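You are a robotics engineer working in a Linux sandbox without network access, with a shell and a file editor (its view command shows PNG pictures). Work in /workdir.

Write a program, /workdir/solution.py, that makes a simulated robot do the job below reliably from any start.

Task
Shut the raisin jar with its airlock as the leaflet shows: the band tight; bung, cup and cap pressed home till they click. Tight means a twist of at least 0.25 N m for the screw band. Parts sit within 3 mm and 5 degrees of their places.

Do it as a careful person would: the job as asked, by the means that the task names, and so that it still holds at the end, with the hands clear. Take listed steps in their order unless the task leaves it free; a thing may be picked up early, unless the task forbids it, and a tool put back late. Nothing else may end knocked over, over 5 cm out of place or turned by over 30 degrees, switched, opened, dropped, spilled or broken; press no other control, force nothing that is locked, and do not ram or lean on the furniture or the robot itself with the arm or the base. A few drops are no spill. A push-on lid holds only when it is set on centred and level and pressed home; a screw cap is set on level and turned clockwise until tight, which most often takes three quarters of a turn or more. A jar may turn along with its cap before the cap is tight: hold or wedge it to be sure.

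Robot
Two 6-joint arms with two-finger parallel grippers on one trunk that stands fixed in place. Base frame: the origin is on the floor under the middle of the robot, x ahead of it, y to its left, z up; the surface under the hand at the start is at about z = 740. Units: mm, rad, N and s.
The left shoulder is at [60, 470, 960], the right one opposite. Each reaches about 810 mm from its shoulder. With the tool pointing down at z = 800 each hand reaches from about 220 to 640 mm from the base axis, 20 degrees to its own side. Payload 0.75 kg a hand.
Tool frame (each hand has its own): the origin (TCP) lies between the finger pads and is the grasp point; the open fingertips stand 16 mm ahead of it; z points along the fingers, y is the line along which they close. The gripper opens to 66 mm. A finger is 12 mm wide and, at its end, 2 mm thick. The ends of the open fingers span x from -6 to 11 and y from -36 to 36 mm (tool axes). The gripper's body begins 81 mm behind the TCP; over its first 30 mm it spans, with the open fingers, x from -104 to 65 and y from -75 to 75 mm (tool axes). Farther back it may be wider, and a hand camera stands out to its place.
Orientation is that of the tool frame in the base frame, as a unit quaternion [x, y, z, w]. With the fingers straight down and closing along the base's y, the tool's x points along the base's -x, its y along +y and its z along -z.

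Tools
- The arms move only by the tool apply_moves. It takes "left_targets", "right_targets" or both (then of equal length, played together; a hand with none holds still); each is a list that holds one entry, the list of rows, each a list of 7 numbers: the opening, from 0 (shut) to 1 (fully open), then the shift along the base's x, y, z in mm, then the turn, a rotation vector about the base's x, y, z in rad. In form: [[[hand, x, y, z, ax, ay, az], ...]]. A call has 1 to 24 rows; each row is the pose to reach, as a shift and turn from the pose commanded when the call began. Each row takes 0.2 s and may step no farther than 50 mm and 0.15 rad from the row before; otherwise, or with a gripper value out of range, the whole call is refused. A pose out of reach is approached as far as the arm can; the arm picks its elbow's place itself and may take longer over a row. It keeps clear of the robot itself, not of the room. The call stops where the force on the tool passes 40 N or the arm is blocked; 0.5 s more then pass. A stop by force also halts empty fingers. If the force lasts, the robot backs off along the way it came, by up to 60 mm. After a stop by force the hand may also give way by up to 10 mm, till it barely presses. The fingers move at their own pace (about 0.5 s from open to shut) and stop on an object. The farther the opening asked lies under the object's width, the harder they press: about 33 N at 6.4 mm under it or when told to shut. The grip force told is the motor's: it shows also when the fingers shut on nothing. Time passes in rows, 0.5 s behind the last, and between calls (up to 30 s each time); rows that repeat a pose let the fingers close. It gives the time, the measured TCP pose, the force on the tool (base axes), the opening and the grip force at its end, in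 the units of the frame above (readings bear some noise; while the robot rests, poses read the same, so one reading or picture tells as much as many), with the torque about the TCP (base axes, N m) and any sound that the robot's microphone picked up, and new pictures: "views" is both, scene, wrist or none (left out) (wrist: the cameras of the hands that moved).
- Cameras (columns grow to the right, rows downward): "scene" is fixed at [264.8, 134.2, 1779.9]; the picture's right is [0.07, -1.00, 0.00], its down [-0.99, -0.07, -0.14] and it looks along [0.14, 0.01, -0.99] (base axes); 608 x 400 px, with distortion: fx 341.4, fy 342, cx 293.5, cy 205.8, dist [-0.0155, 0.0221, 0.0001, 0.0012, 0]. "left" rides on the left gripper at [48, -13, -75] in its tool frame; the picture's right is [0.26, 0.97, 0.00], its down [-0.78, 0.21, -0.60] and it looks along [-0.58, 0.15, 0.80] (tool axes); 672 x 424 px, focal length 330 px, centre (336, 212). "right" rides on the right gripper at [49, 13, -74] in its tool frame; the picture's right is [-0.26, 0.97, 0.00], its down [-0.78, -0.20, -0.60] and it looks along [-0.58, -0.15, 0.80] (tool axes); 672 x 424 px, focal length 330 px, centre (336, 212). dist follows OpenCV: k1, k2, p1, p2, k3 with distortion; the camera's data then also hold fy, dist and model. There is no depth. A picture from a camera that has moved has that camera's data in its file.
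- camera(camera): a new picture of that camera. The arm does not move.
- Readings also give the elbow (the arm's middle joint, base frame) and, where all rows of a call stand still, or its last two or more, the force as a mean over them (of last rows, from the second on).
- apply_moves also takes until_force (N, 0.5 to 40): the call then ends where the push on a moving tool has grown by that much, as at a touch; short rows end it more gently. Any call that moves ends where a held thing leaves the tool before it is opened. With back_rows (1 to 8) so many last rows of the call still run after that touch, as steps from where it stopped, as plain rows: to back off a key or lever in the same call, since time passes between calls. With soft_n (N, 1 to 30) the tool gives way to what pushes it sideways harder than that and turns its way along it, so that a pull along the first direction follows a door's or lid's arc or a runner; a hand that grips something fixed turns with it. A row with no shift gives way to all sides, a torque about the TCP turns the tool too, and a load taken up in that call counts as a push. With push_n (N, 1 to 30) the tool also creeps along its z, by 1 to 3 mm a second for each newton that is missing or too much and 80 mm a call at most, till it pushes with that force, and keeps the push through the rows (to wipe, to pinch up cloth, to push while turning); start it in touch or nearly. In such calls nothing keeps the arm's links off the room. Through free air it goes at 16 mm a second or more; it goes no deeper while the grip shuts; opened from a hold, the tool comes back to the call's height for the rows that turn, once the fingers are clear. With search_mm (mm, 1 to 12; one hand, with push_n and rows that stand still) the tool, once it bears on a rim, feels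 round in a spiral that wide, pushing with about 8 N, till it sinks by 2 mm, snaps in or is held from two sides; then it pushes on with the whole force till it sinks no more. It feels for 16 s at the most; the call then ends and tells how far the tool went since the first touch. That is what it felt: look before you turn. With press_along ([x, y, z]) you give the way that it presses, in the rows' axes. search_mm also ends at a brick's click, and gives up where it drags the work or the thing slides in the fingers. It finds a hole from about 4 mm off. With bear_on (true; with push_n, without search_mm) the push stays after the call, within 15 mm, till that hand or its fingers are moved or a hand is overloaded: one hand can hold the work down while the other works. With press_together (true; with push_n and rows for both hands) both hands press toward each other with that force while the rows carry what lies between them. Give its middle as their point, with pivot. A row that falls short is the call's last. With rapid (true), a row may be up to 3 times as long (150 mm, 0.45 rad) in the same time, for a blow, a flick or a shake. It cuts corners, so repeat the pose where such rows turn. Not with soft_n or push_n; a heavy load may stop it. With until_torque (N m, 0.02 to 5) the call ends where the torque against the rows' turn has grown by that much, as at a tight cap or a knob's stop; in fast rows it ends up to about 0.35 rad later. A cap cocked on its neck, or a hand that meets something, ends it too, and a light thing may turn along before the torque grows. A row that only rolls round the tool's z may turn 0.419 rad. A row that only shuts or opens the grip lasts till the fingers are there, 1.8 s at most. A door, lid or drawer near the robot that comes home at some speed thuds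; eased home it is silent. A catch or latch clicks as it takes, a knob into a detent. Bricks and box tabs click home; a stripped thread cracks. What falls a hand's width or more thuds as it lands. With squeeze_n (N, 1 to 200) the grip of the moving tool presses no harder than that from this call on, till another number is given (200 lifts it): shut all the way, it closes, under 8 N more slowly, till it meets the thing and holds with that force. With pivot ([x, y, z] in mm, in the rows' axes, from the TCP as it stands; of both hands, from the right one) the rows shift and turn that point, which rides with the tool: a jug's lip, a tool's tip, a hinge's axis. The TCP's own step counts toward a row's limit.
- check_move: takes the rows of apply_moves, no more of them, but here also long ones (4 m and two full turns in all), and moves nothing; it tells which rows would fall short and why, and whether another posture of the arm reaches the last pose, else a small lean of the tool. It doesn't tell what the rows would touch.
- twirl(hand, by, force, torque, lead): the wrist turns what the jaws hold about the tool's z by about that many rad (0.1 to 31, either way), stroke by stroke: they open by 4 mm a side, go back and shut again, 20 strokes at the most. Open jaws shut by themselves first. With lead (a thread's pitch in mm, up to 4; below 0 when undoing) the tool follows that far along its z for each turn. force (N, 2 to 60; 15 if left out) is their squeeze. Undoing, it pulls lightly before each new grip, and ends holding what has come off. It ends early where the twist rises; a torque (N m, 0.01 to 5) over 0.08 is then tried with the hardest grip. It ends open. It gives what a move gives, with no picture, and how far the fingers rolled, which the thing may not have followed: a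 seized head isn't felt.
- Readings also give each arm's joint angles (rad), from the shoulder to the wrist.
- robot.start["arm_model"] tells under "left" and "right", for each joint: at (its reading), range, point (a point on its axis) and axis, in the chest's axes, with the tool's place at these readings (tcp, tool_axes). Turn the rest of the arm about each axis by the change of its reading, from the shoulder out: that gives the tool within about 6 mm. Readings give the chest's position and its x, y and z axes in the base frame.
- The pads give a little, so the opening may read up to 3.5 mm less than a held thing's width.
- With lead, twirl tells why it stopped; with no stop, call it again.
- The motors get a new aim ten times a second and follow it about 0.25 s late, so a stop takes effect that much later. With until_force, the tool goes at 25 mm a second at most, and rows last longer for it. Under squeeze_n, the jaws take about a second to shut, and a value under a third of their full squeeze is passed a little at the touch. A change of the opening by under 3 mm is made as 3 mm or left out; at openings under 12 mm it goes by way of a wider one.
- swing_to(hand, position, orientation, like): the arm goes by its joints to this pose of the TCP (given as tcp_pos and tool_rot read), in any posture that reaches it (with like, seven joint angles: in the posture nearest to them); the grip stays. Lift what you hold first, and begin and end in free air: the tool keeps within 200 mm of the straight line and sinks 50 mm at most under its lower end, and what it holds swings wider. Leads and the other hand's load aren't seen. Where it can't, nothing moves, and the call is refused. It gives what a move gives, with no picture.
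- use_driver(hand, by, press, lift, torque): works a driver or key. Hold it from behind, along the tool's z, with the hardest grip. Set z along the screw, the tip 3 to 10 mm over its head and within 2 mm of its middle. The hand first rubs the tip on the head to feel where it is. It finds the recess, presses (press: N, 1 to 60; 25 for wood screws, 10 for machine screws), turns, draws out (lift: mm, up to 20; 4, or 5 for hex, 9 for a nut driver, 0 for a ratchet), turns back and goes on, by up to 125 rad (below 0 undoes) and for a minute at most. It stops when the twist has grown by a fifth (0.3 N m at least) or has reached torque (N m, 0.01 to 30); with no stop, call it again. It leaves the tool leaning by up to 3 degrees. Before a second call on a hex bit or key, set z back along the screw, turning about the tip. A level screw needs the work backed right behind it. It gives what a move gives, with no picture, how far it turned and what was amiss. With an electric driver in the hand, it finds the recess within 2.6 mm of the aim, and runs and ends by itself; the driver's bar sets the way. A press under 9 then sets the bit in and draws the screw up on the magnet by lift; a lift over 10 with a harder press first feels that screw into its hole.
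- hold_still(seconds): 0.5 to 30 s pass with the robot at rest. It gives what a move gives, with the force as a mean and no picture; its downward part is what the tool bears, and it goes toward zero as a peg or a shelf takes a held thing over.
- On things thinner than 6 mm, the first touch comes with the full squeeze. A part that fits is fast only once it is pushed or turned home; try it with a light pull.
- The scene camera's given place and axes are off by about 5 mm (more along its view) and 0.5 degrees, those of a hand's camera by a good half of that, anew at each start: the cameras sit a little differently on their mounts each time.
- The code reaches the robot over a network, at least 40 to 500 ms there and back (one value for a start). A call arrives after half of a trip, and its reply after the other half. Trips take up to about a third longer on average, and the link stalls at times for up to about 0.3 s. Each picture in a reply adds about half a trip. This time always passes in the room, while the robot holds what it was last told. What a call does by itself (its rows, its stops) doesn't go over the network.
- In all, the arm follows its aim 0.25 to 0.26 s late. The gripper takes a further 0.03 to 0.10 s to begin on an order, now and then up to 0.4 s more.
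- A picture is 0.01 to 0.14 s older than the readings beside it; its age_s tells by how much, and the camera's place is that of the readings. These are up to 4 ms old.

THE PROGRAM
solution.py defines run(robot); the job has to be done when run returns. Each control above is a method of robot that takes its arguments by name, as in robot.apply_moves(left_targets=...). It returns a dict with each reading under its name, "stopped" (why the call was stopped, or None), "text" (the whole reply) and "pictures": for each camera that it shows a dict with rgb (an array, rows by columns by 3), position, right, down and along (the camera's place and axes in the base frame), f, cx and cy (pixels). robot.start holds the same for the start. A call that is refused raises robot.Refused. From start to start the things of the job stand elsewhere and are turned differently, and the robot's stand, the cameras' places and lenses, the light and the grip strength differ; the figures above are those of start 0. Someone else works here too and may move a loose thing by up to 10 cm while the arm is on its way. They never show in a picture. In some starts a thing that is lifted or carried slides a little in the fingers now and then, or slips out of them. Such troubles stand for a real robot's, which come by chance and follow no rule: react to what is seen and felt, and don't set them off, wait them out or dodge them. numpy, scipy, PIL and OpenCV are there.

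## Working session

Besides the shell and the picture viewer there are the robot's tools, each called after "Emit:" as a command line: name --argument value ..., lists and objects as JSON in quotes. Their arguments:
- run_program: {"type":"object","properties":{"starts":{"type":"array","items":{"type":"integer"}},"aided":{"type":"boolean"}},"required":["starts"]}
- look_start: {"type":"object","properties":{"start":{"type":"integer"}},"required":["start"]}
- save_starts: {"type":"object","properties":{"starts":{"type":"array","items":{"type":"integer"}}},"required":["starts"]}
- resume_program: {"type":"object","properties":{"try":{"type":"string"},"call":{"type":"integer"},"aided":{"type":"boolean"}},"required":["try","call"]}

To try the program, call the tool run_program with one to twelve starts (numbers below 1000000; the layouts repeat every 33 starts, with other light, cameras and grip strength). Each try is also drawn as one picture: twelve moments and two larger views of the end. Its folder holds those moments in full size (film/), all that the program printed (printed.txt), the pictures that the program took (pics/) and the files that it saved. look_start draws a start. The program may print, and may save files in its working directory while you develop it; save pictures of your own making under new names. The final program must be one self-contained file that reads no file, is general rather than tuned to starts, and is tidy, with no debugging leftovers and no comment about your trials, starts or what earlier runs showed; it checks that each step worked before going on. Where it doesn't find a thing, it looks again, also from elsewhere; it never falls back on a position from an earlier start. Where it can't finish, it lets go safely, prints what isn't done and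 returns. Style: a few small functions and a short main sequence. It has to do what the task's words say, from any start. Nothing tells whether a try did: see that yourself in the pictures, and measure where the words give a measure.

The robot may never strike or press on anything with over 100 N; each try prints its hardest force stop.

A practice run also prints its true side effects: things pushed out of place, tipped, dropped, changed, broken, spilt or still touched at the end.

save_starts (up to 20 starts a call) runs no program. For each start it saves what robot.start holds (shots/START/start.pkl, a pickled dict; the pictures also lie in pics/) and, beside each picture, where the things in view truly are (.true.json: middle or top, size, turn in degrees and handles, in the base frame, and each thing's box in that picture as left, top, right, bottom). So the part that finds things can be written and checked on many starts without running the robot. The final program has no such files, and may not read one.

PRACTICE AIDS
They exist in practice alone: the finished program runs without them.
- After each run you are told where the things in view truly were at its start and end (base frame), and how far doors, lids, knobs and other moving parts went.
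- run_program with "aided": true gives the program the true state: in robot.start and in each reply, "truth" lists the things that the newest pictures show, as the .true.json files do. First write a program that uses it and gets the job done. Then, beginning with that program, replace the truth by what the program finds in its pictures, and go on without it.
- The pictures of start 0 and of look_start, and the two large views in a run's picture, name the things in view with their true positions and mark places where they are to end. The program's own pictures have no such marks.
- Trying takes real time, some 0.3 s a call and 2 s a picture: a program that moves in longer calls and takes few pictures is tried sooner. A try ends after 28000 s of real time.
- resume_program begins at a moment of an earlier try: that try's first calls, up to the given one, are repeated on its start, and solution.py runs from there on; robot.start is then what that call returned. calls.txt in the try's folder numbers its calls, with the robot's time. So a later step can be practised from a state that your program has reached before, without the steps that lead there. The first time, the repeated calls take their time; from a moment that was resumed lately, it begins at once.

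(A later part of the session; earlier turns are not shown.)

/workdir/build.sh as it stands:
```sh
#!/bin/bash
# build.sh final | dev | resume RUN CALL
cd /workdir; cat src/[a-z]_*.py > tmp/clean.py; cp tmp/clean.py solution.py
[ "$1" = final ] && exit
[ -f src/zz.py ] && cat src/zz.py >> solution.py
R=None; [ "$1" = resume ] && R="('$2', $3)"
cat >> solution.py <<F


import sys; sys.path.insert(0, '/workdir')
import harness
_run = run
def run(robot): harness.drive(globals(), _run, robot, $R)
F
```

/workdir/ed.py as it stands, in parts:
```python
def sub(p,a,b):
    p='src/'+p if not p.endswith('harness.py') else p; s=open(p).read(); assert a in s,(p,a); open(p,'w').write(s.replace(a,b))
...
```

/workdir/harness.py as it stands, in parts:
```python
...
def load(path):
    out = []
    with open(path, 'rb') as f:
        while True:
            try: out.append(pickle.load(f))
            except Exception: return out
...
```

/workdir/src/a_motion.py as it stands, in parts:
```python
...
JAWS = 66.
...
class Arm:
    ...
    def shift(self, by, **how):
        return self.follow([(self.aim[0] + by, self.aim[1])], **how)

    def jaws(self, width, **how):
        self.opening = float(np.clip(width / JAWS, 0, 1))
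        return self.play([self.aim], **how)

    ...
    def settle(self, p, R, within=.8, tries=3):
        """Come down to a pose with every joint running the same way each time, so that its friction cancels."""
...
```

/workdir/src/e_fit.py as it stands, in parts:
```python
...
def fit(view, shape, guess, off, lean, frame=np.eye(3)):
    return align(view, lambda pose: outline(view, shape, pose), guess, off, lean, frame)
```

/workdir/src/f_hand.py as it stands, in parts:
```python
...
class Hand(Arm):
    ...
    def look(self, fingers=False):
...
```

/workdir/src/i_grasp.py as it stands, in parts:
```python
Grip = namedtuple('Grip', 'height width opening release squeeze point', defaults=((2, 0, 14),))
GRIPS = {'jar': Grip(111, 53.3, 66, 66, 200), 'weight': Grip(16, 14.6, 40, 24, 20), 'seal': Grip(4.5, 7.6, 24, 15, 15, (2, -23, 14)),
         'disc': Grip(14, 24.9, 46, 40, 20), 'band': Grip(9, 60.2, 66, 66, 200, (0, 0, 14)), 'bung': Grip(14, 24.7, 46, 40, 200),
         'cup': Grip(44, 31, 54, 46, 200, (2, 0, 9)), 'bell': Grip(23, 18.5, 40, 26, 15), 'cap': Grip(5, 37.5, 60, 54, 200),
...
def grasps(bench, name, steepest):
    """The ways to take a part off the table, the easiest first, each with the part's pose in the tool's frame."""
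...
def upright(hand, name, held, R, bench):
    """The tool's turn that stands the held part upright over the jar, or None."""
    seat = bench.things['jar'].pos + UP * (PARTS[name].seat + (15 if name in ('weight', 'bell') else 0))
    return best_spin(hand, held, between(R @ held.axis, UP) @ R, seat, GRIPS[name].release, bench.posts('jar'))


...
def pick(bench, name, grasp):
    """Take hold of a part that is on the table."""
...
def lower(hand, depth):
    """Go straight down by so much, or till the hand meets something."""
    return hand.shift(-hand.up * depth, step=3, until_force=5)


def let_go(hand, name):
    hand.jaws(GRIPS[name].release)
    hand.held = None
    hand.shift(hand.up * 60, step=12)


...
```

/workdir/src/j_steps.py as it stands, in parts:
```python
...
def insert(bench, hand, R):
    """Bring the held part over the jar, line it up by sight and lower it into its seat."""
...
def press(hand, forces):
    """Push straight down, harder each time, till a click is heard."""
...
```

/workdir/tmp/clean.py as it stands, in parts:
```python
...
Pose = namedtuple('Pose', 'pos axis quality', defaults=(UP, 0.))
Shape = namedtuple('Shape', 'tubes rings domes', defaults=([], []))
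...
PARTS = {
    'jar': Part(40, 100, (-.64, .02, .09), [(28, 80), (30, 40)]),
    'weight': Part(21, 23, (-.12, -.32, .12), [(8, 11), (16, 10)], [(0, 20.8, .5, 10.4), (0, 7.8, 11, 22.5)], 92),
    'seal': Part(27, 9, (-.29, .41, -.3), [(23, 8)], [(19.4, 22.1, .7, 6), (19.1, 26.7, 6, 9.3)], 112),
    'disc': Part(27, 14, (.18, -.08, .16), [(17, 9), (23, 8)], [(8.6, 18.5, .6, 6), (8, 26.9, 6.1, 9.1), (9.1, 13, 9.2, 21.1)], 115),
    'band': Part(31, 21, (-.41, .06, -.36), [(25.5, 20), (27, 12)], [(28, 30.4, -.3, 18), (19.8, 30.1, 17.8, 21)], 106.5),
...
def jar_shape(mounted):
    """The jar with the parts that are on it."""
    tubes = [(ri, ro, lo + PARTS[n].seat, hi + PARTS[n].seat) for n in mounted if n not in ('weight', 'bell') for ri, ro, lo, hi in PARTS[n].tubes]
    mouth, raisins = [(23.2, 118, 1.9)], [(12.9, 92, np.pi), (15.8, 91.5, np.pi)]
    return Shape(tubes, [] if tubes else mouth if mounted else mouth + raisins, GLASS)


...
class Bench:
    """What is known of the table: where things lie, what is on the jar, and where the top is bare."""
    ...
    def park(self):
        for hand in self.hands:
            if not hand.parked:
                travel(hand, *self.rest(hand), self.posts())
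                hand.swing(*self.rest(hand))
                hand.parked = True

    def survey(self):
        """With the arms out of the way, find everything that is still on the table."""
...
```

```bash
cd /workdir && cat src/j_steps.py harness.py lg.sh replay.py pic.py views.py ed.py
```

```text
def distance(side, places):
    return np.linalg.norm((places - SHOULDER[side])[..., :2], axis=-1)


def from_line(places, a, b):
    """How far places lie from the stretch between a and b."""
    t = np.clip(((places - a) * (b - a)).sum(-1) / (((b - a) ** 2).sum(-1) + 1e-9), 0, 1)
    return np.linalg.norm(places - a - t[..., None] * (b - a), axis=-1)


def jar_site(bench):
    """Where the jar should stand, so that a hand can screw the band from straight above: (place, hand, things in the way)."""
    jar, names = bench.things['jar'].pos, [n for n in bench.things if n != 'jar']
    places = np.vstack([jar, table_grid((260, 600), (-300, 300), 10)])
    cost = .012 * np.linalg.norm(places - jar, axis=1) + 100 * ~bench.vacant(places, 60, bench.things)
    in_way = {}
    for name in names:
        at, radius = centre(name, bench.things[name]), PARTS[name].radius
        in_way[name] = (from_line(at, jar, places) < radius + 52) | (np.linalg.norm(places - at, axis=1) < radius + 68)
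        in_way[name][0] = False
        lean = np.min([np.maximum(distance(s, places) - 540, distance(s, at) - 585) for s in SHOULDER], 0)
        cost += 2.5 * in_way[name] + (name != 'block') * np.clip(lean / 100, 0, 2) ** 2 / 2
    costs = [cost + 100 * ((distance(s, places) > 540) | (distance(s, jar) > 700)) + .015 * abs(distance(s, places) - 470) for s in SHOULDER]
    side, i = np.unravel_index(np.argmin(costs), np.shape(costs))
    return places[i], bench.hands[side], [n for n in names if in_way[n][i]]


def handy_places(bench, name, side, lane):
    """Places for a part in easy reach of an arm and clear of the jar's lane, the nearest first."""
    places = table_grid((200, 620), (-340, 340), 12)
    places = places[(from_line(places, *lane) > PARTS[name].radius + 95) & (distance(side, places) > 300)]
    return places[np.argsort(np.linalg.norm(places - centre(name, bench.things[name]), axis=1) + 4 * np.maximum(distance(side, places) - 570, 0))]


def bring_jar(bench):
    """Slide the jar to where a hand can work on it from straight above."""
    site, hand, in_way = jar_site(bench)
    jar, bench.screwer = bench.things['jar'], hand
    if distance(hand.side, jar.pos) < 560:
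        return True
    if in_way:
        set_aside(bench, in_way[0], handy_places(bench, in_way[0], hand.side, (jar.pos, site)))
    else:
        posts = bench.posts('jar')
        grasp = next(g for g, held in grasps(bench, 'jar', 1) if g.hand is hand and pose_cost(hand.side, site - g.rot @ held.pos, g.rot, JAWS, posts) < np.inf)
        pick(bench, 'jar', grasp)
        hand.shift(hand.up * 30, step=6)
        hand.shift(between(UP, hand.up) @ (site - jar.pos), step=10)
        lower(hand, 50)
        let_go(hand, 'jar')


def mouth(bench):
    """The height of the top of what is on the jar."""
    return max([118] + [PARTS[n].seat + PARTS[n].tubes[-1][3] for n in bench.mounted])


def see_held(hand, view, slack):
    """The held part's pose. It can slide and turn between the fingers, by about `slack` mm."""
    name, held = hand.held
    pose = fit(view, Shape(PARTS[name].tubes), hand.world(held), (slack, .7, slack), (.025, .02 + .01 * slack, .025), hand.rot)
    if pose.quality < .8 * held.quality and slack < 4:
        return see_held(hand, view, 4)
    hand.held, view.solids = (name, hand.local(pose)), [(PARTS[name].tubes, pose)]
    return pose


def beside(bench, hand, R):
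    """Hold the part beside the jar's mouth, in line with its axis, and see where the jar stands."""
    name = hand.held[0]
    jar = hand.expect(bench.things['jar'].pos, 118)
    for clear, slack, off, lean in ((28, 4, (15, 15, 6), .04), (14, 1, 4, .025), (14, 1, 4, .025)):
        held = hand.held[1]
        R = between(R @ held.axis, jar.axis) @ R
        aside = R[:, 1] * ((-52 if hand.side == 'left' else 52) + held.pos[1]) * (name != 'cup')
        target = jar.pos + (mouth(bench) + clear) * jar.axis + aside
        if slack > 1:
            carry(bench, hand, R, target)
        else:
            hand.settle(target - R @ held.pos, R, 2, 1)
        view = hand.look()
        pose, jar = see_held(hand, view, slack), fit(view, jar_shape(bench.mounted), jar, off, lean)
        if jar.quality < .24:
            raise Setback('the jar is not where it was')
        hand.learn(jar)
        if np.linalg.norm(np.cross(pose.axis, jar.axis)) < .022:
            break
    return jar, R


def see_both(bench, hand, jar):
    """The held part and the jar under it, from one picture."""
    view = hand.look()
    return see_held(hand, view, 1), fit(view, jar_shape(bench.mounted), jar, (3, 3, 2), .012)


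def insert(bench, hand, R):
    """Bring the held part over the jar, line it up by sight and lower it into its seat."""
    name, above = hand.held[0], mouth(bench) + 8
    jar, R = beside(bench, hand, R)
    for attempt in range(12):
        aside = rz(2.4 * attempt)[:, 0] * .55 * max(0, attempt - 1) ** .5
        for _ in range(4):
            R = between(R @ hand.held[1].axis, jar.axis) @ R
            hand.settle(jar.pos + above * jar.axis + aside - R @ hand.held[1].pos, R, .7, 3)
            pose, jar = see_both(bench, hand, jar)
            error = jar.pos + ENTER[name] * jar.axis + aside - pose.pos
            if np.linalg.norm(np.cross(error, jar.axis)) < 1:
                break
        hand.shift(error - jar.axis * (name != 'bell') * 3, step=3, until_force=5)
        pose, jar = see_both(bench, hand, jar)
        if (pose.pos - jar.pos) @ jar.axis - ENTER[name] < PLAY[name]:
            return jar
        hand.shift(hand.up * 25, step=10)
    raise Setback(f'the {name} does not go in')


ENTER = dict(weight=92, seal=112, disc=115, band=112, bung=125.5, cup=133, bell=190, cap=200)
PLAY = dict(weight=8, seal=3, disc=3, band=9, bung=7, cup=8, bell=8, cap=7)


def press(hand, forces):
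    """Push straight down, harder each time, till a click is heard."""
    (p, R), start, clicked = hand.aim, hand.pos, False
    for force in forces:
        here = p + hand.up * ((hand.pos - start) @ hand.up)
        clicked = 'click' in hand.follow([hand.pressing(here, R, -force * hand.up)], step=2.5)['text']
        if clicked:
            break
    hand.follow([(p + hand.up * ((hand.pos - start) @ hand.up + 7), R)], step=5)
    return clicked


def mount(bench, name):
    """Take a part from the table and put it in its place on the jar."""
    tried = set()
    for grasp, held in grasps(bench, name, 1 if name == 'cup' else .57):
        kind = grasp.hand.side, *held.axis.round(2)
        R = None if kind in tried else upright(grasp.hand, name, held, grasp.rot, bench)
        tried.add(kind)
        if R is not None:
            break
    else:
        return set_aside(bench, name, handy_places(bench, name, bench.screwer.side, (bench.things['jar'].pos,) * 2))
    hand = grasp.hand
    pick(bench, name, grasp)
    jar = insert(bench, hand, R)
    if name in ('bung', 'cup', 'cap'):
        press(hand, (12, 18, 24, 29, 33))
    if name == 'band':
        press(hand, (10,))
    let_go(hand, name)
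    hand.jaws(JAWS)
    fit(hand.look(), Shape(PARTS[name].tubes), Pose(jar.pos + PARTS[name].seat * jar.axis, jar.axis), 4, .08)
    bench.mounted.append(name)
    return True


def screw(bench):
    """Turn the band clockwise, pressing the jar on the table, till it is tight."""
    hand, shape = bench.screwer, Shape(PARTS['band'].tubes)
    hand.parked = False
    hand.jaws(JAWS)
    band = Pose(bench.things['jar'].pos + UP * 112, hand.up)
    R = tool_rot(bearing(hand.side, band.pos))
    travel(hand, band.pos + UP * 65, R, bench.posts())
    for stroke in range(6):
        R = between(UP, band.axis) @ tool_rot(bearing(hand.side, band.pos)) @ rz(-2.7)
        over = grip_at(hand, 'band', band, R) + 45 * hand.up
        hand.follow(sweep(hand.side, hand.aim, (over + UP * 15, R)))
        hand.swing(over + UP * 15, R)
        hand.settle(over, R, 3, 1)
        band = fit(hand.look(), shape, band, (15, 15, 7), .04)
        hand.learn(Pose(band.pos - 109 * band.axis, band.axis))
        band = reach_for(bench, hand, 'band', band, R)
        grip(hand, 'band', band)
        (p, R), start = hand.aim, hand.pos
        p1, R1 = hand.pressing(p, R, -20 * hand.up)
        hand.follow([(p1, R1)], step=3)
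        for part in range(3):
            p1, R1 = hand.aim
            reply = hand.play([(p1 - hand.up * .4 * a, R1 @ rz(a)) for a in np.arange(1, 13) * .15], until_torque=.3)
            if reply['stopped']:
                break
        if not reply['stopped']:
            hand.follow([(p + hand.up * ((hand.pos - start) @ hand.up + 7), R @ rz(5.4))], step=5)
        let_go(hand, 'band')
        if reply['stopped']:
            return True


def run(robot):
    bench = Bench(robot)
    steps = [bring_jar] + [partial(mount, name=n) for n in ('weight', 'seal', 'disc', 'band')] + [screw]
    for step in steps + [partial(mount, name=n) for n in ('bung', 'cup', 'bell', 'cap')]:
        for _ in range(5):
            try:
                bench.survey()
                if step(bench):
                    break
            except Setback as why:
                print(why)
                if any(hand.held for hand in bench.hands):
                    return
        else:
            return
    bench.park()
"""dev only: records every call, replays a record, logs the solution's functions"""
import pickle, os, sys, time, traceback, numpy as np, cv2
from vis import NAME
np.set_printoptions(precision=1, suppress=True, linewidth=220)
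class Done(BaseException): pass
def pack(r):
    r = dict(r); r['pictures'] = {k: dict(p, rgb=cv2.imencode('.png', p['rgb'], [cv2.IMWRITE_PNG_COMPRESSION, 1])[1]) for k, p in (r.get('pictures') or {}).items()}; return r
def unpack(r):
    r = dict(r); r['pictures'] = {k: dict(p, rgb=cv2.imdecode(p['rgb'], 1)) for k, p in r['pictures'].items()}; return r
def load(path):
    out = []
    with open(path, 'rb') as f:
        while True:
            try: out.append(pickle.load(f))
            except Exception: return out
class Proxy:
    def __init__(s, robot, tape=None, upto=0, strict=True):
        s.robot, s.n, s.tape, s.upto, s.T, s.strict = robot, 0, tape, upto, {}, strict
        s.Refused = robot.Refused if robot else type('Refused', (Exception,), {})
        s.start = unpack(tape[0][2]) if tape else robot.start
        s.rec = open('tape.pkl', 'wb') if robot else None; s.out = open('out.txt', 'w') if robot else open('/workdir/tmp/out.txt', 'w'); s.keep('start', {}, s.start)
    def keep(s, name, k, r):
        if s.rec: pickle.dump((name, k, pack(r)), s.rec); s.rec.flush()
        for t in r.get('truth') or []: s.T[t['name']] = t
    def say(s, *a): print(f'[{s.n}]', *a, file=s.out, flush=True)
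    def tr(s, n):
        t = s.T.get(NAME[n]); return f"<{n} {t['centre'][0]:.0f},{t['centre'][1]:.0f} z{t['foot_top_z'][0]:.0f}-{t['foot_top_z'][1]:.0f} yaw{t['yaw']:.0f} tilt{t['tilt']}>" if t else ''
    def __getattr__(s, name):
        def call(**k):
            s.n += 1
            if s.tape and s.n <= s.upto:
                if s.n >= len(s.tape): raise Done
                n0, k0, r = s.tape[s.n]; r = unpack(r)
                if n0 != name or k0.keys() != k.keys(): s.say('DIVERGED', n0, name); raise Done
                for key in k:
                    if 'targets' in key and (np.shape(k0[key]) != np.shape(k[key]) or abs(np.array(k0[key]) - k[key]).max() > .3): s.say('differs')
            elif s.robot is None: raise Done
            else: r = getattr(s.robot, name)(**k)
            s.keep(name, k, r); return r
        return call
def watch(G, P):
    say = P.say; G['VIEWS'] = []
    def wrap(owner, name, after=None, before=None):
        f = owner[name] if isinstance(owner, dict) else getattr(owner, name)
        def g(*a, **k):
            if before: before(*a, **k)
            r = f(*a, **k)
            if after: after(r, *a, **k)
            return r
        owner.__setitem__(name, g) if isinstance(owner, dict) else setattr(owner, name, g)
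    def named(shape):
        for n, p in G['PARTS'].items():
            if p.tubes and list(shape.tubes) == list(p.tubes): return n
        return 'jar'
    def fitted(r, view, shape, guess, reach, *a, **k):
        n = named(shape); top = 118 * (n == 'jar'); at = lambda p: p.pos + top * p.axis
        say(f'  fit {n} r{np.max(reach)}', at(r), 'd', at(r) - at(guess), 'ax', np.degrees(r.axis[:2]) if r.axis[2] > .9 else r.axis.round(2).tolist(), f'q{r.quality:.2f}', P.tr(n))
        if not G['VIEWS'] or G['VIEWS'][-1][1] is not view: G['VIEWS'].append((P.n, view, []))
        if P.robot is None: G['VIEWS'][-1][2].append((n, G['outline'](view, shape, r)[0], r))
        else: G['VIEWS'].clear()
    def played(r, arm, poses, **how):
        extra = {k: v for k, v in r.items() if not k.startswith(('left', 'right', 'chest')) and k not in ('time_s', 'text', 'stopped', 'truth', 'pictures', 'stops so far')}
        who = sys._getframe(2).f_code.co_name; who2 = sys._getframe(3).f_code.co_name
        if how or r['stopped'] or extra or who2 in ('press', 'screw', 'stroke'):
            say(f"  {who}/{who2} t{r['time_s']}", arm.pos, 'aim', arm.aim[0], 'F', arm.force, 'T', r[arm.side + '_torque'], f"w{arm.width} q5 {r[arm.side + '_joint angles'][-1]:.2f}", how or '', (r['stopped'] or '')[:90], extra or '')
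    def settled(r, arm, p, R, *a, **k): say(f"  settle t{r['time_s']} err", arm.pos - p, f"{np.degrees(np.linalg.norm(G['rotvec'](arm.rot @ R.T))):.1f}deg")
    def surveyed(r, b, *a):
        say('survey', ' '.join(f"{n}:{p.quality:.2f}" + (f"({np.linalg.norm(G['centre'](n, p)[:2] - P.T[NAME[n]]['centre'][:2]):.0f})" if NAME[n] in P.T else '') for n, p in b.things.items() if n not in b.mounted), *[P.tr(n) for n in ['jar'] + b.mounted[-2:]])
    wrap(G, 'fit', fitted); wrap(G['Arm'], 'play', played); wrap(G['Arm'], 'settle', settled); wrap(G['Bench'], 'survey', surveyed)
    wrap(G['Hand'], 'calibrate', lambda r, h: say('calibrate', h.side, r, h.askew))
    wrap(G, 'spot', lambda r, v, n, pl: len(pl) < 9999 and say('  spot', n, f'{r[0]:.2f}', r[1], f'{np.degrees(r[2]):.0f}'))
    wrap(G, 'pick', None, lambda b, n, g: say('PICK', n, g.hand.side, 'q', np.round(G['ik'](g.hand.side, G['grip_at'](g.hand, n, b.things[n], g.rot), g.rot), 2).tolist(), f'tilt {np.degrees(np.arccos(-g.rot[2, 2])):.0f}'))
    wrap(G, 'jar_site', lambda r, b: say('site', b.things['jar'].pos, '->', r[0], r[1].side, r[2]))
    def both(r, b, h, j):
        pose, jar = r; n = h.held[0]; d = G['between'](jar.axis, G['UP']) @ (pose.pos + (G['PARTS'][n].tubes[-1][3] / 2) * pose.axis - jar.pos); t, tj = P.T.get(NAME[n]), P.T.get(NAME['jar'])
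        e = np.array(t['centre']) - tj['centre'] + [0, 0, 59] if t and tj else d * np.nan
        say(f'  BOTH {n} rel', d, 'true', e, 'err', G['rz'](-G['bearing'](h.side, h.pos)) @ (d - e), f"tilt {np.degrees(np.linalg.norm(np.cross(pose.axis, jar.axis))):.1f}/{t and t['tilt']} q {pose.quality:.2f} {jar.quality:.2f} z {h.pos[2]:.1f}")
    wrap(G, 'see_both', both)
    wrap(G, 'grip', lambda r, h, n, p: say('  held', h.held[1].pos, np.degrees(h.held[1].axis)))
    for f in ('insert', 'beside', 'screw', 'set_aside', 'press', 'let_go', 'stroke', 'seated', 'reseat'):
        if f in G: wrap(G, f, lambda r, *a, f=f, **k: f in ('press', 'screw', 'seated') and say(f, '->', r), lambda *a, f=f, **k: say(f.upper(), *[x for x in a if isinstance(x, str)]))
    init = G['Setback'].__init__
    G['Setback'].__init__ = lambda s, why: (say('SETBACK', why), Exception.__init__(s, why))[1]
def drive(G, main, robot, resume=None):
    P = Proxy(robot, load(f'/workdir/runs/{resume[0]}/tape.pkl'), resume[1]) if resume else Proxy(robot)
    watch(G, P)
    try: main(P)
    except Done: pass
    except Exception: P.say(traceback.format_exc()); print(traceback.format_exc()[-600:])
    P.say('END', *[P.tr(n) for n in NAME]); return P
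#!/bin/bash
# lg.sh RUN [from-pattern] [egrep] : compact log
sed 's/{.until_force.: [0-9]*}//; s/stopped in row \([0-9]*\) ([a-z]* hand): \(.\{0,30\}\).*;/STOP\1 \2;/; s/stopped in row \([0-9]*\) ([a-z]* hand): \(.\{0,25\}\)[^{]*/STOP\1 \2/; s/  */ /g' /workdir/runs/$1/out.txt | awk "/${2:-.}/{f=1} f" | grep -E "${3:-PICK|BOTH|SETBACK|press|screw|Trace|Error|END|site|SET_}" | cut -c1-${W:-170}
"""replay.py RUN [from to cols scale] : offline replay with the run's own code; draws the fits of calls from..to into tmp/s.png"""
import sys,harness,cv2,numpy as np
from vis import grid
run=sys.argv[1]; src=open(f'runs/{run}/solution.py').read().split('import sys; sys.path.insert')[0]; G={}; exec(src,G)
sel=[int(x) for x in sys.argv[2].split(',')] if ',' in sys.argv[2] else range(int(sys.argv[2].split('-')[0]),int(sys.argv[2].split('-')[-1])+1)
cols=int(sys.argv[3]) if len(sys.argv)>3 else 4; sc=float(sys.argv[4]) if len(sys.argv)>4 else .6
G['spot']=G['spot']; P=harness.drive(G,G['run'],None,(run,max(sel))); ims=[]
for n,v,fits in G['VIEWS']:
    if n in sel:
        im=cv2.resize(v.rgb,None,fx=2,fy=2,interpolation=cv2.INTER_CUBIC)
        for k,(name,Pt,r) in enumerate(fits):
            for q in (v.project(Pt)+.5)*2-.5: cv2.circle(im,tuple(np.int32(q*16)),18,[(255,0,255),(0,255,255),(0,255,0)][k%3],-1,cv2.LINE_AA,4)
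        im=im[::-1,::-1][250:,250:1100]; im=cv2.resize(im,None,fx=sc*.78,fy=sc*.78,interpolation=cv2.INTER_AREA); cv2.putText(im,f"{n} "+' '.join(f'{a}:{r.quality:.2f}' for a,_,r in fits),(3,14),0,.5,(255,255,0)); ims.append(im)
grid(ims,'tmp/s.png',cols)
"""pic.py RUN:call,call ... [cols scale] -> tmp/s.png"""
import sys,harness,cv2,numpy as np
from vis import grid
ims=[]; rest=[a for a in sys.argv[1:] if ':' not in a]; cols=int(rest[0]) if rest else 2; sc=float(rest[1]) if len(rest)>1 else .8
for a in sys.argv[1:]:
    if ':' in a:
        run,c=a.split(':'); T=harness.load(f'runs/{run}/tape.pkl')
        for i in map(int,c.split(',')):
            while not T[i][2]['pictures']: i+=1
            k,p=next(iter(harness.unpack(T[i][2])['pictures'].items())); im=cv2.resize(p['rgb'] if k=='scene' else p['rgb'][::-1,::-1],(int(672*sc),int(424*sc)),interpolation=cv2.INTER_AREA); cv2.putText(im,f'{run} {i}',(3,14),0,.5,(255,255,0)); ims.append(im)
grid(ims,'tmp/s.png',cols); print('ok')
"""views(run) -> {call: (view, [(name, pose)])} by offline replay with the run's own code"""
import harness,numpy as np,contextlib,io
def views(run,upto=10**6):
    src=open(f'runs/{run}/solution.py').read().split('import sys; sys.path.insert')[0]; G={}; exec(src,G)
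    with contextlib.redirect_stdout(io.StringIO()): harness.drive(G,G['run'],None,(run,upto))
    return {n:(v,[(a,r) for a,_,r in fits]) for n,v,fits in G['VIEWS']}
def sub(p,a,b):
    p='src/'+p if not p.endswith('harness.py') else p; s=open(p).read(); assert a in s,(p,a); open(p,'w').write(s.replace(a,b))
def cut(p,a,b,new):
    p='src/'+p if not p.endswith('harness.py') else p; s=open(p).read(); i=s.index(a); j=s.index(b,i) if b else len(s); open(p,'w').write(s[:i]+new+s[j:])
```

```bash
cd /workdir && W=230 ./lg.sh 021_start0 "SCREW" . | head -90; ls start0/pics pics | head -30
```

```text
[266] SCREW
[267] jaws/screw t428.0 [ 298.9 559.1 1038.2] aim [ 300. 560. 1040.] F [ 1.3 -0.7 2.2] T [0.0, 0.13, 0.05] w65.9 q5 -0.08 
[269] follow/screw t438.5 [456. 117.1 924.8] aim [456.8 113.1 934.9] F [-8.7 8.3 -2.3] T [-0.08, 0.0, -0.08] w65.9 q5 2.70 
[271] settle t441.3 err [-0.1 0.1 0.4] 0.2deg
[272] fit band r28 [447.9 130.6 850.1] d [-10.1 14.6 -1.9] ax [-0.6 -2.6] q0.44 <band 446,126 z852-873 yaw-74 tilt0>
[273] settle t445.0 err [ 0.1 -0.7 -0.6] 0.3deg
[274] fit band r8 [446.8 128.9 850.2] d [-1.1 -1.7 0.1] ax [-0.9 -2.3] q0.38 <band 446,126 z852-873 yaw-74 tilt0>
[276] settle t449.2 err [-1.2 0.9 -1.2] 0.3deg
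[277] fit band r8 [447.1 128.6 850.4] d [ 0.3 -0.3 0.2] ax [-1.2 -2.1] q0.39 <band 446,126 z852-873 yaw-74 tilt0>
[278] settle t451.4 err [ 0.3 -0.1 -1.3] 0.3deg
[279] fit band r8 [447. 128.7 851. ] d [-0.1 0.1 0.6] ax [-1.3 -2. ] q0.33 <band 446,126 z852-873 yaw-74 tilt0>
[280] follow/shift t453.7 [447.6 126.5 876.4] aim [449.9 126.7 881.3] F [ 1. -0.8 3. ] T [0.01, 0.07, 0.08] w65.9 q5 2.71 
[281] fit band r3 [446.7 128.3 850.8] d [-0.3 -0.4 -0.2] ax [-1.3 -1.9] q0.38 <band 446,126 z852-873 yaw-74 tilt0>
[282] jaws/grip t455.6 [447.2 126.3 876. ] aim [449.9 126.7 881.3] F [ 3. -3.2 6.8] T [0.12, -0.1, 0.03] w60.1 q5 2.71 {'squeeze_n': 200} 
[282] held [-0.2 0. 25.7] [ -1.5 0. -57.3]
[283] follow/screw t458.8 [447. 126.4 875.7] aim [441.7 136.5 848.7] F [-0.9 -1.7 26.6] T [0.04, -0.11, 0.02] w60.1 q5 2.71 
[284] screw/g t462.6 [447.7 126.2 872.9] aim [441.7 136.5 848. ] F [ 0. -2. 22.8] T [-0.06, 0.14, 0.14] w59.9 q5 0.92 {'until_torque': 0.3} 
[285] screw/g t465.7 [446.7 126.1 869.4] aim [441.8 136.6 847.2] F [-2.4 -0.2 21.3] T [-0.09, -0.51, 0.2] w60.1 q5 -0.88 {'until_torque': 0.3} 
[286] screw/g t468.8 [446.3 126.3 866.7] aim [441.8 136.6 846.5] F [ 2.8 -4.6 21. ] T [0.09, -0.08, 0.17] w59.8 q5 -2.68 {'until_torque': 0.3} 
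[287] follow/screw t470.9 [444.8 127.3 866.9] aim [450. 126.8 879. ] F [-4.7 2.8 0.4] T [-0.06, 0.0, 0.03] w59.8 q5 -2.69 
[287] LET_GO band
[290] follow/screw t479.4 [446.8 126.7 916.4] aim [447.1 124.9 936.1] F [10.3 -8.5 -0.5] T [0.05, 0.0, -0.08] w65.9 q5 0.27 
[291] follow/screw t483.9 [445.5 128.3 915.8] aim [445.4 125.6 933.7] F [ 6.1 -4.6 -1.7] T [-0.1, 0.0, -0.08] w65.9 q5 2.71 
[293] settle t486.7 err [ 0.1 -1.8 1.5] 0.4deg
[294] fit band r28 [446.3 131.5 847.6] d [-0.4 3.1 -3.2] ax [-1.6 -2.2] q0.45 <band 444,128 z849-870 yaw-25 tilt0>
[295] settle t490.4 err [-0.3 0.3 1.1] 0.4deg
[296] fit band r8 [445.3 130.7 847.4] d [-1. -0.8 -0.2] ax [-1.6 -2.2] q0.39 <band 444,128 z849-870 yaw-25 tilt0>
[297] settle t492.7 err [0.6 0.2 1.2] 0.0deg
[298] fit band r8 [445.3 130.8 847.2] d [ 0. 0.1 -0.2] ax [-1.5 -2.1] q0.39 <band 444,128 z849-870 yaw-25 tilt0>
[299] follow/shift t495.2 [445.3 129.2 870.7] aim [447.4 129.3 874.9] F [0.5 0.2 3.3] T [0.01, 0.1, 0.0] w65.9 q5 2.73 
[300] fit band r3 [444.5 129.7 847.3] d [-0.9 -1.1 0.1] ax [-1.4 -1.9] q0.36 <band 444,128 z849-870 yaw-25 tilt0>
[301] jaws/grip t497.2 [444.9 128.8 870.3] aim [447.4 129.3 874.9] F [ 1.9 -1.9 5.5] T [0.13, -0.12, 0.09] w60.2 q5 2.73 {'squeeze_n': 200} 
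[301] held [ 0.2 0. 23.6] [ 0. 0. -57.3]
[302] follow/screw t500.3 [444.6 128.9 869.7] aim [438.3 139.7 842.5] F [-2.2 1.6 26.9] T [-0.24, 0.08, 0.0] w60.1 q5 2.73 
[303] screw/g t503.8 [445.8 128.5 868.2] aim [438.3 139.7 841.8] F [ 1.6 -2.7 23.6] T [0.02, 0.23, 0.19] w60.1 q5 0.94 {'until_torque': 0.3} 
[304] screw/g t506.9 [444.6 127.2 866.1] aim [438.4 139.8 841.1] F [ 3.8 -4.8 24. ] T [-0.15, 0.15, 0.16] w60.1 q5 -0.86 {'until_torque': 0.3} 
[305] screw/g t511.2 [445.3 134. 858. ] aim [438.4 139.8 840.4] F [ 0.7 -0.6 19.6] T [-0.21, -0.13, 0.53] w60.1 q5 -2.65 {'until_torque': 0.3} 
[306] follow/screw t513.3 [445.3 134. 858. ] aim [447.5 129.5 869.4] F [ 5.6 -4.9 5.4] T [0.35, 0.11, 0.26] w60.1 q5 -2.66 
[306] LET_GO band
[309] follow/screw t521.8 [442.7 129.5 910.6] aim [444.3 127.1 929.8] F [ 4.7 -4.2 -1.9] T [-0.09, -0.02, -0.07] w65.9 q5 0.28 
[310] follow/screw t526.3 [440.1 131.3 912.6] aim [442.8 127.1 930.2] F [-2.6 2.3 -3. ] T [-0.13, 0.0, -0.1] w65.9 q5 2.72 
[312] settle t529.1 err [-0.2 -1.7 0.9] 0.4deg
[313] fit band r28 [447.8 137. 846.3] d [ 3.4 7.3 -1. ] ax [-2.5 -1.2] q0.43 <band 445,135 z846-867 yaw25 tilt0>
[315] settle t534.8 err [ 0.6 -0.3 -0.2] 0.2deg
[316] fit band r8 [446.7 136.2 845.9] d [-1.1 -0.8 -0.4] ax [-2.6 -1. ] q0.39 <band 445,135 z846-867 yaw25 tilt0>
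[318] settle t539.0 err [-0.4 0.7 -0.2] 0.4deg
[319] fit band r8 [446.7 136.3 845.7] d [-0. 0.1 -0.2] ax [-2.7 -0.9] q0.38 <band 445,135 z846-867 yaw25 tilt0>
[320] settle t541.3 err [-0.2 -0.7 1.2] 0.1deg
[321] fit band r8 [446.8 136. 845.6] d [ 0.1 -0.3 -0.1] ax [-2.6 -0.8] q0.37 <band 445,135 z846-867 yaw25 tilt0>
[322] follow/shift t543.8 [445.1 136.6 868.3] aim [448.4 136.6 872.9] F [-0.4 -1.6 3.6] T [0.01, 0.1, 0.13] w65.9 q5 2.72 
[323] fit band r3 [446.1 135.1 845.8] d [-0.7 -0.9 0.1] ax [-2.4 -0.7] q0.33 <band 445,135 z846-867 yaw25 tilt0>
[324] jaws/grip t545.7 [444.7 136.5 868. ] aim [448.4 136.6 872.9] F [-1.5 0. 4.8] T [0.03, -0.13, 0.08] w60.8 q5 2.72 {'squeeze_n': 200} 
[324] held [ 2.4 0. 22.8] [ -1.5 0. -57.3]
[325] follow/screw t548.8 [444.7 136.7 865.2] aim [439.4 146.7 841.2] F [ 0. -2.8 24.8] T [-0.02, 0.0, 0.18] w60.8 q5 2.71 
[326] screw/g t553.9 [453. 149.2 853.7] aim [439.5 146.7 840.5] F [ 6.3 -2.4 16.4] T [-0.24, -0.17, 0.49] w59.8 q5 0.94 {'until_torque': 0.3} 
[327] screw/g t557.0 [457.1 159.1 853.7] aim [439.5 146.7 839.8] F [-0.3 8. 15.8] T [-0.07, -0.77, 0.35] w59.9 q5 -0.86 {'until_torque': 0.3} 
[328] screw/g t560.1 [459. 151.9 853.5] aim [439.5 146.7 839.1] F [ 3.8 2.2 13.8] T [-0.55, -0.3, 0.3] w59.9 q5 -2.67 {'until_torque': 0.3} 
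[329] follow/screw t562.0 [458.4 151.1 853.6] aim [448.8 136.8 864.4] F [ 7.4 -0.1 1.5] T [-0.07, -0.06, 0.12] w59.9 q5 -2.68 
[329] LET_GO band
[332] follow/screw t570.1 [443.6 137.8 907.8] aim [444.8 134.3 926.7] F [ 7.6 -6.2 -1. ] T [0.01, 0.1, -0.1] w65.9 q5 0.27 
[333] follow/screw t574.7 [442. 136.8 911. ] aim [443.4 133.6 928.7] F [ 3.6 -1.8 -2.1] T [-0.07, -0.02, -0.03] w65.9 q5 2.72 
[335] settle t577.5 err [-0.4 -1.4 0.8] 0.2deg
[336] fit band r28 [463.9 148.4 846.9] d [17.8 13.3 1.1] ax [-2.5 -0.6] q0.44 <band 461,147 z846-867 yaw95 tilt0>
[337] settle t581.2 err [-0.6 0.4 -2.4] 0.6deg
[338] fit band r8 [462.3 148.9 845.9] d [-1.5 0.5 -1.1] ax [-2.5 -0.6] q0.39 <band 461,147 z846-867 yaw95 tilt0>
[339] follow/shift t583.5 [462.4 148.3 869.5] aim [464.6 149.6 875.5] F [ 0.1 -1.8 3. ] T [0.0, 0.1, 0.05] w65.9 q5 2.68 
[340] fit band r3 [461.7 148. 845.9] d [-0.7 -0.9 0.1] ax [-2.4 -0.7] q0.33 <band 461,147 z846-867 yaw95 tilt0>
[341] jaws/grip t585.5 [461.6 147.9 869. ] aim [464.6 149.6 875.5] F [ 0.7 -1.7 6.9] T [0.07, -0.2, -0.01] w60.8 q5 2.68 {'squeeze_n': 200} 
[341] held [ 0.7 0. 23.8] [ -0.3 0. -57.3]
[342] follow/screw t588.6 [460.9 147.9 867.9] aim [454.9 159.3 843.3] F [ 3. -3.4 23.1] T [-0.03, 0.09, 0.0] w60.9 q5 2.68 
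[343] screw/g t590.3 [460.1 152.4 860.1] aim [460.1 152.4 860.1] F [-1. 1.3 0.3] T [-0.01, -0.07, -0.14] w59.6 q5 2.30 {'until_torque': 0.3} STOP4 the torque grew by the amount ; the commanded pose is now the measured one'}
[343] LET_GO band
[345] screw -> True
[348] survey jar:0.69(34) bung:0.81(12) cup:0.55(5) bell:0.61(14) cap:0.73(10) block:0.51(12) <jar 460,150 z740-858 yaw88 tilt0> <disc 460,150 z855-876 yaw-163 tilt0> <band 460,150 z846-867 yaw84 tilt0>
[348] PICK bung left q [-1.07, 0.92, 1.29, 0.0, 0.94, -0.02] tilt 0
[352] settle t610.6 err [ 2.1 -0.3 1.7] 0.3deg
[353] fit bung r30 [287.4 54.8 738.7] d [-6.4 7.8 -1.3] ax [-2.4 -0.3] q0.73 <bung 283,54 z740-759 yaw-125 tilt0>
[355] settle t616.1 err [ 0.4 -0. 1.3] 0.3deg
[356] fit bung r8 [285.1 54. 738.3] d [-2.3 -0.8 -0.4] ax [-2.3 -0.4] q0.67 <bung 283,54 z740-759 yaw-125 tilt0>
[357] settle t618.3 err [-0.4 -0.8 2.3] 0.2deg
[358] fit bung r8 [285.3 53.9 738.4] d [ 0.2 -0.1 0.1] ax [-2.2 -0.5] q0.69 <bung 283,54 z740-759 yaw-125 tilt0>
[359] follow/shift t620.2 [285.4 54.6 763.7] aim [289.2 50.7 769. ] F [-2.4 3.7 3. ] T [0.03, 0.1, 0.06] w46.1 q5 0.07 
[360] fit bung r3 [284.3 53.7 738.1] d [-1. -0.2 -0.3] ax [-2.1 -0.6] q0.68 <bung 283,54 z740-759 yaw-125 tilt0>
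[361] jaws/grip t621.6 [285.7 54.2 763.5] aim [289.2 50.7 769. ] F [-1.9 2.7 1.9] T [0.07, 0.05, 0.1] w14.8 q5 0.07 {'squeeze_n': 200} 
[362] SETBACK the fingers missed the bung
[366] survey jar:0.69(34) bung:0.78(11) cup:0.55(5) bell:0.60(14) cap:0.72(10) block:0.51(12) <jar 460,150 z740-858 yaw88 tilt0> <disc 460,150 z855-876 yaw-163 tilt0> <band 460,150 z846-867 yaw84 tilt0>
[366] PICK bung left q [-1.07, 0.92, 1.29, 0.0, 0.94, -0.02] tilt 0
[370] settle t642.6 err [ 1.3 -1.5 -0.6] 0.1deg
[371] fit bung r30 [289.5 55.7 738.6] d [-4.4 8.7 -1.4] ax [-2.3 -0.3] q0.73 <bung 286,55 z740-759 yaw-127 tilt0>
[372] settle t646.2 err [-0.5 0.7 0.2] 0.2deg
pics:

start0/pics:
000_left.json
000_left.png
000_right.json
000_right.png
000_scene.json
000_scene.png
```

View /workdir/start0/pics/000_scene.png

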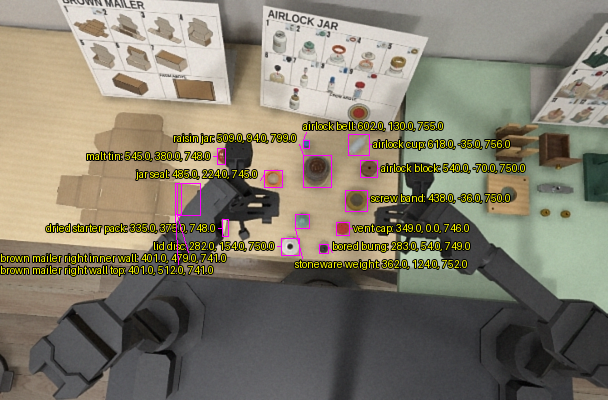

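```bash
cd /workdir && sed -n 343,352p runs/021_start0/calls.txt | cut -c1-200; python3 - <<'E'
import json
t=json.load(open('shots/0/pics/000_scene.true.json')) if __import__('os').path.exists('shots/0/pics/000_scene.true.json') else None
import glob; print(glob.glob('shots/0/*/*')[:8])
for x in (t if isinstance(t,list) else t.get('things',t)): print(x) if any(k in x['name'] for k in ('bung','cup','bell','cap','disc','seal','block')) else 0
E
cat vis.py | grep -n "NAME\|def " | head -20
```

```text
343 590.3 s apply_moves
344 591.4 s apply_moves
345 593.1 s apply_moves
346 598.0 s apply_moves
347 599.0 s swing_to
348 599.2 s camera
349 601.4 s apply_moves
350 606.9 s apply_moves
351 608.6 s apply_moves
352 610.6 s apply_moves
['shots/0/pics/000_scene.png', 'shots/0/pics/000_left.json', 'shots/0/pics/000_left.png', 'shots/0/pics/000_scene.json', 'shots/0/pics/000_scene.true.json', 'shots/0/pics/000_right.true.json', 'shots/0/pics/000_right.png', 'shots/0/pics/000_left.true.json']
{'name': 'jar seal', 'centre': [485.0, 224.0, 745.0], 'size': [54.0, 54.0, 10.0], 'yaw': 19.0, 'tilt': 0, 'foot_top_z': [740.0, 749.0], 'box': [264, 170, 282, 187]}
{'name': 'lid disc', 'centre': [282.0, 154.0, 750.0], 'size': [54.0, 54.0, 21.0], 'yaw': -154.0, 'tilt': 0, 'foot_top_z': [740.0, 761.0], 'box': [281, 238, 299, 255]}
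{'name': 'airlock bell', 'centre': [602.0, 130.0, 755.0], 'size': [20.0, 20.0, 30.0], 'yaw': 21.0, 'tilt': 0, 'foot_top_z': [740.0, 770.0], 'box': [303, 140, 309, 148]}
{'name': 'bored bung', 'centre': [283.0, 54.0, 749.0], 'size': [26.0, 25.0, 19.0], 'yaw': -125.0, 'tilt': 0, 'foot_top_z': [740.0, 759.0], 'box': [319, 244, 328, 253]}
{'name': 'airlock cup', 'centre': [618.0, -35.0, 756.0], 'size': [32.0, 32.0, 76.0], 'yaw': -40.0, 'tilt': 90, 'foot_top_z': [740.0, 772.0], 'box': [348, 134, 369, 155]}
{'name': 'vent cap', 'centre': [349.0, 0.0, 746.0], 'size': [39.0, 39.0, 12.0], 'yaw': 78.0, 'tilt': 0, 'foot_top_z': [740.0, 752.0], 'box': [336, 222, 349, 235]}
{'name': 'airlock block', 'centre': [540.0, -70.0, 750.0], 'size': [48.0, 48.0, 20.0], 'yaw': -90.0, 'tilt': 0, 'foot_top_z': [740.0, 760.0], 'box': [360, 160, 377, 177]}
4:def unit(v): v=np.asarray(v,float); return v/np.linalg.norm(v,axis=-1,keepdims=True)
17:NAME={'weight':'stoneware weight','seal':'jar seal','disc':'lid disc','band':'screw band','bung':'bored bung','bell':'airlock bell','cap':'vent cap','block':'airlock block','cup':'airlock cup','jar':'raisin jar'}
20:    def __init__(s,pic,shift=np.zeros(3)):
28:    def project(s,P):
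30:    def ray(s,u): u=np.asarray(u,float); return unit(np.concatenate([(u-s.mid)/s.f,np.ones(u.shape[:-1]+(1,))],-1)@s.R)
31:    def hide_fingers(s,p,R,w):
37:    def at(s,img,u):
39:def hidden(P,c,shape,pos,axis,grow=-.15):
49:def outline(v,shape,pos,axis,gap=1.6,ids=False):
65:def normals(v,P,T):
67:def strength(v,u,n):
70:def slide(v,P,T,reach,depth):
79:def nearest_edge(v,u,n,k):
86:def fit(v,shape,pos,axis=UP,reach=15,depth=12,lean=.05,ret=False):
102:def draw(v,fits,scale=3,crop=True,size=None):
112:def grid(ims,out,cols=4):
116:def finger_edges(p,R,w):
123:def mount_shift(v,p,R,w):
```

```bash
cd /workdir && python3 - <<'E'
import harness
T=harness.load('runs/021_start0/tape.pkl')
print(T[361][2]['text'][:900]); print(T[361][2].keys())
E
```

```text
time_s: 621.6
left_tcp_pos: [285.7, 54.2, 763.5]
left_tool_rot: [0.501, 0.865, 0.012, 0.017]
left_force: [-1.9, 2.7, 1.9]
left_mean force: [-1.48, 1.9, 2.28]
left_torque: [0.07, 0.05, 0.1]
left_gripper_width: 14.8
left_grip_force: 33.1
left_joint angles: [1.091, 0.695, 0.0, 1.56, -0.051, 0.873, 0.072]
left_elbow: [170.1, 259.0, 1152.9]
right_tcp_pos: [299.1, -559.1, 1035.2]
right_tool_rot: [0.148, 0.979, -0.02, 0.141]
right_force: [-1.1, 0.6, 0.5]
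right_mean force: [0.04, -0.22, -0.29]
right_torque: [-0.01, -0.01, 0.01]
right_gripper_width: 65.9
right_grip_force: 0.1
right_joint angles: [-0.375, -0.529, 0.0, 2.173, 0.026, 1.215, -0.082]
right_elbow: [-33.1, -432.9, 1249.1]
left joints allow a turn about the tool's z of: [3.142, -2.967]
chest position: [0.2, -0.0, 959.9]
chest axes: [[1.0, 0.0, 0.0], [0.0, 1.0, 0.0], [0.0, 0.0, 1.0]]
dict_keys(['stopped', 'text', 'time_s', 'left_tcp_pos', 'left_tool_rot', 'left_force', 'left_mean force', 'left_torque', 'left_gripper_width', 'left_grip_force', 'left_joint angles', 'left_elbow', 'right_tcp_pos', 'right_tool_rot', 'right_force', 'right_mean force', 'right_torque', 'right_gripper_width', 'right_grip_force', 'right_joint angles', 'right_elbow', "left joints allow a turn about the tool's z of", 'chest position', 'chest axes', 'truth', 'pictures'])
```

```bash
cd /workdir && python3 - <<'E'
from ed import *
sub('i_grasp.py',"'bung': Grip(14, 24.7, 46, 40, 200)","'bung': Grip(16, 22, 46, 40, 10)")
E
cat > src/zz.py <<'E'


def run(robot):
    say = robot.say
    bench = Bench(robot); bench.survey()
    bench.mounted = ['weight', 'seal', 'disc', 'band']; bench.things['jar'] = Pose(np.array([460., 150, 740])); bench.screwer = bench.hands[0]
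    name = 'bung'
    for grasp, held in grasps(bench, name, .57):
        R = upright(grasp.hand, name, held, grasp.rot, bench)
        if R is not None: break
    hand = grasp.hand
    pick(bench, name, grasp)
    jar = insert(bench, hand, R)
    let_go(hand, name)
    shape = Shape(PARTS[name].tubes)
    pose = fit(hand.look(), shape, Pose(jar.pos + PARTS[name].seat * jar.axis, jar.axis), 4, .08)
    hand.jaws(14, squeeze_n=200)
    R = hand.aim[1]
    for _ in range(2):
        hand.settle(pose.pos + (19.3 + 8) * jar.axis - R @ [2.6, 0, 16], R)
        pose = fit(hand.look(), shape, pose, 3, .05)
    lower(hand, 14)
    press(hand, (6, 9, 12, 15, 18, 21, 24, 28, 33))
    hand.shift(hand.up * 40)
    hand.jaws(JAWS)
    v = hand.look()
    fit(v, shape, pose, 3, .05); fit(v, jar_shape(bench.mounted), jar, 4, .02)
    bench.park()
E
./build.sh resume 021_start0 0
```

```text
(no output)
```

Emit:
resume_program --try "021_start0" --call 347 --aided true

```text
start 0: the program ran to its end; ended at 689 s after 60 calls; force stops 0; side effects: none; picture: runs/022_start0/film.png
truly, at the start (base frame, mm): raisin jar middle [509.0, 94.0, 799.0], turned 101.0 degrees; stoneware weight middle [362.0, 124.0, 752.0], turned -160.0 degrees; jar seal middle [485.0, 224.0, 745.0], turned 19.0 degrees; lid disc middle [282.0, 154.0, 750.0], turned -154.0 degrees; airlock bell middle [602.0, 130.0, 755.0], turned 21.0 degrees; screw band middle [438.0, -36.0, 750.0], turned -87.0 degrees; bored bung middle [283.0, 54.0, 749.0], turned -125.0 degrees; airlock cup middle [618.0, -35.0, 756.0], turned -40.0 degrees; vent cap middle [349.0, 0.0, 746.0], turned 78.0 degrees; airlock block middle [540.0, -70.0, 750.0], turned -90.0 degrees; dried starter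 pack middle [335.0, 375.0, 748.0], turned -4.0 degrees; salt pack middle [445.0, 375.0, 748.0], turned 5.0 degrees; malt tin middle [545.0, 380.0, 748.0], turned -90.0 degrees; brown mailer right inner wall middle [401.0, 479.0, 741.0], turned to -0.0 degrees (shut 90.0, open 0.0); brown mailer right wall top middle [401.0, 512.0, 741.0], turned to -0.0 degrees (shut 90.0, open 0.0)
truly, at the end (base frame, mm): raisin jar middle [460.0, 150.0, 799.0], turned 88.0 degrees; stoneware weight middle [461.0, 150.0, 844.0], turned -172.0 degrees; lid disc middle [460.0, 150.0, 866.0], turned -163.0 degrees; airlock bell middle [602.0, 130.0, 755.0], turned 21.0 degrees; screw band middle [460.0, 150.0, 857.0], turned 84.0 degrees; bored bung middle [460.0, 150.0, 876.0], turned -113.0 degrees; airlock cup middle [618.0, -35.0, 756.0], turned -40.0 degrees; vent cap middle [349.0, 0.0, 746.0], turned 78.0 degrees; brown mailer right front ear middle [320.0, 558.0, 741.0], turned to -0.0 degrees (shut 90.0, open 0.0); brown mailer right outer wall middle [401.0, 546.0, 741.0], turned to -0.0 degrees (shut 90.0, open 0.0); brown mailer right wall top middle [401.0, 512.0, 741.0], turned to -0.0 degrees (shut 90.0, open 0.0); brown mailer front wall middle [319.0, 670.0, 741.0], turned to 0.0 degrees (shut 90.0, open 0.0); brown mailer right inner wall middle [401.0, 479.0, 741.0], turned to -0.0 degrees (shut 90.0, open 0.0); brown mailer middle [401.0, 670.0, 741.0], turned -90.0 degrees; dried starter pack middle [335.0, 375.0, 748.0], turned -4.0 degrees; mill deck middle [490.0, -493.0, 758.0], turned -90.0 degrees
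truly, parts that move: brown mailer right inner wall turns from 90 (shut) to 0 (open) degrees: -0 at the start, -0 to -0 on the way, -0 at the end; brown mailer right wall top turns from 90 (shut) to 0 (open) degrees: -0 at the start, -0 to -0 on the way, -0 at the end; brown mailer right front ear turns from 90 (shut) to 0 (open) degrees: -0 at the start, -0 to -0 on the way, -0 at the end; brown mailer right outer wall turns from 90 (shut) to 0 (open) degrees: -0 at the start, -0 to -0 on the way, -0 at the end; brown mailer front wall turns from 90 (shut) to 0 (open) degrees: 0 at the start, 0 to 0 on the way, 0 at the end; brown mailer right back ear turns from 90 (shut) to 0 (open) degrees: 0 at the start, 0 to 0 on the way, 0 at the end
```

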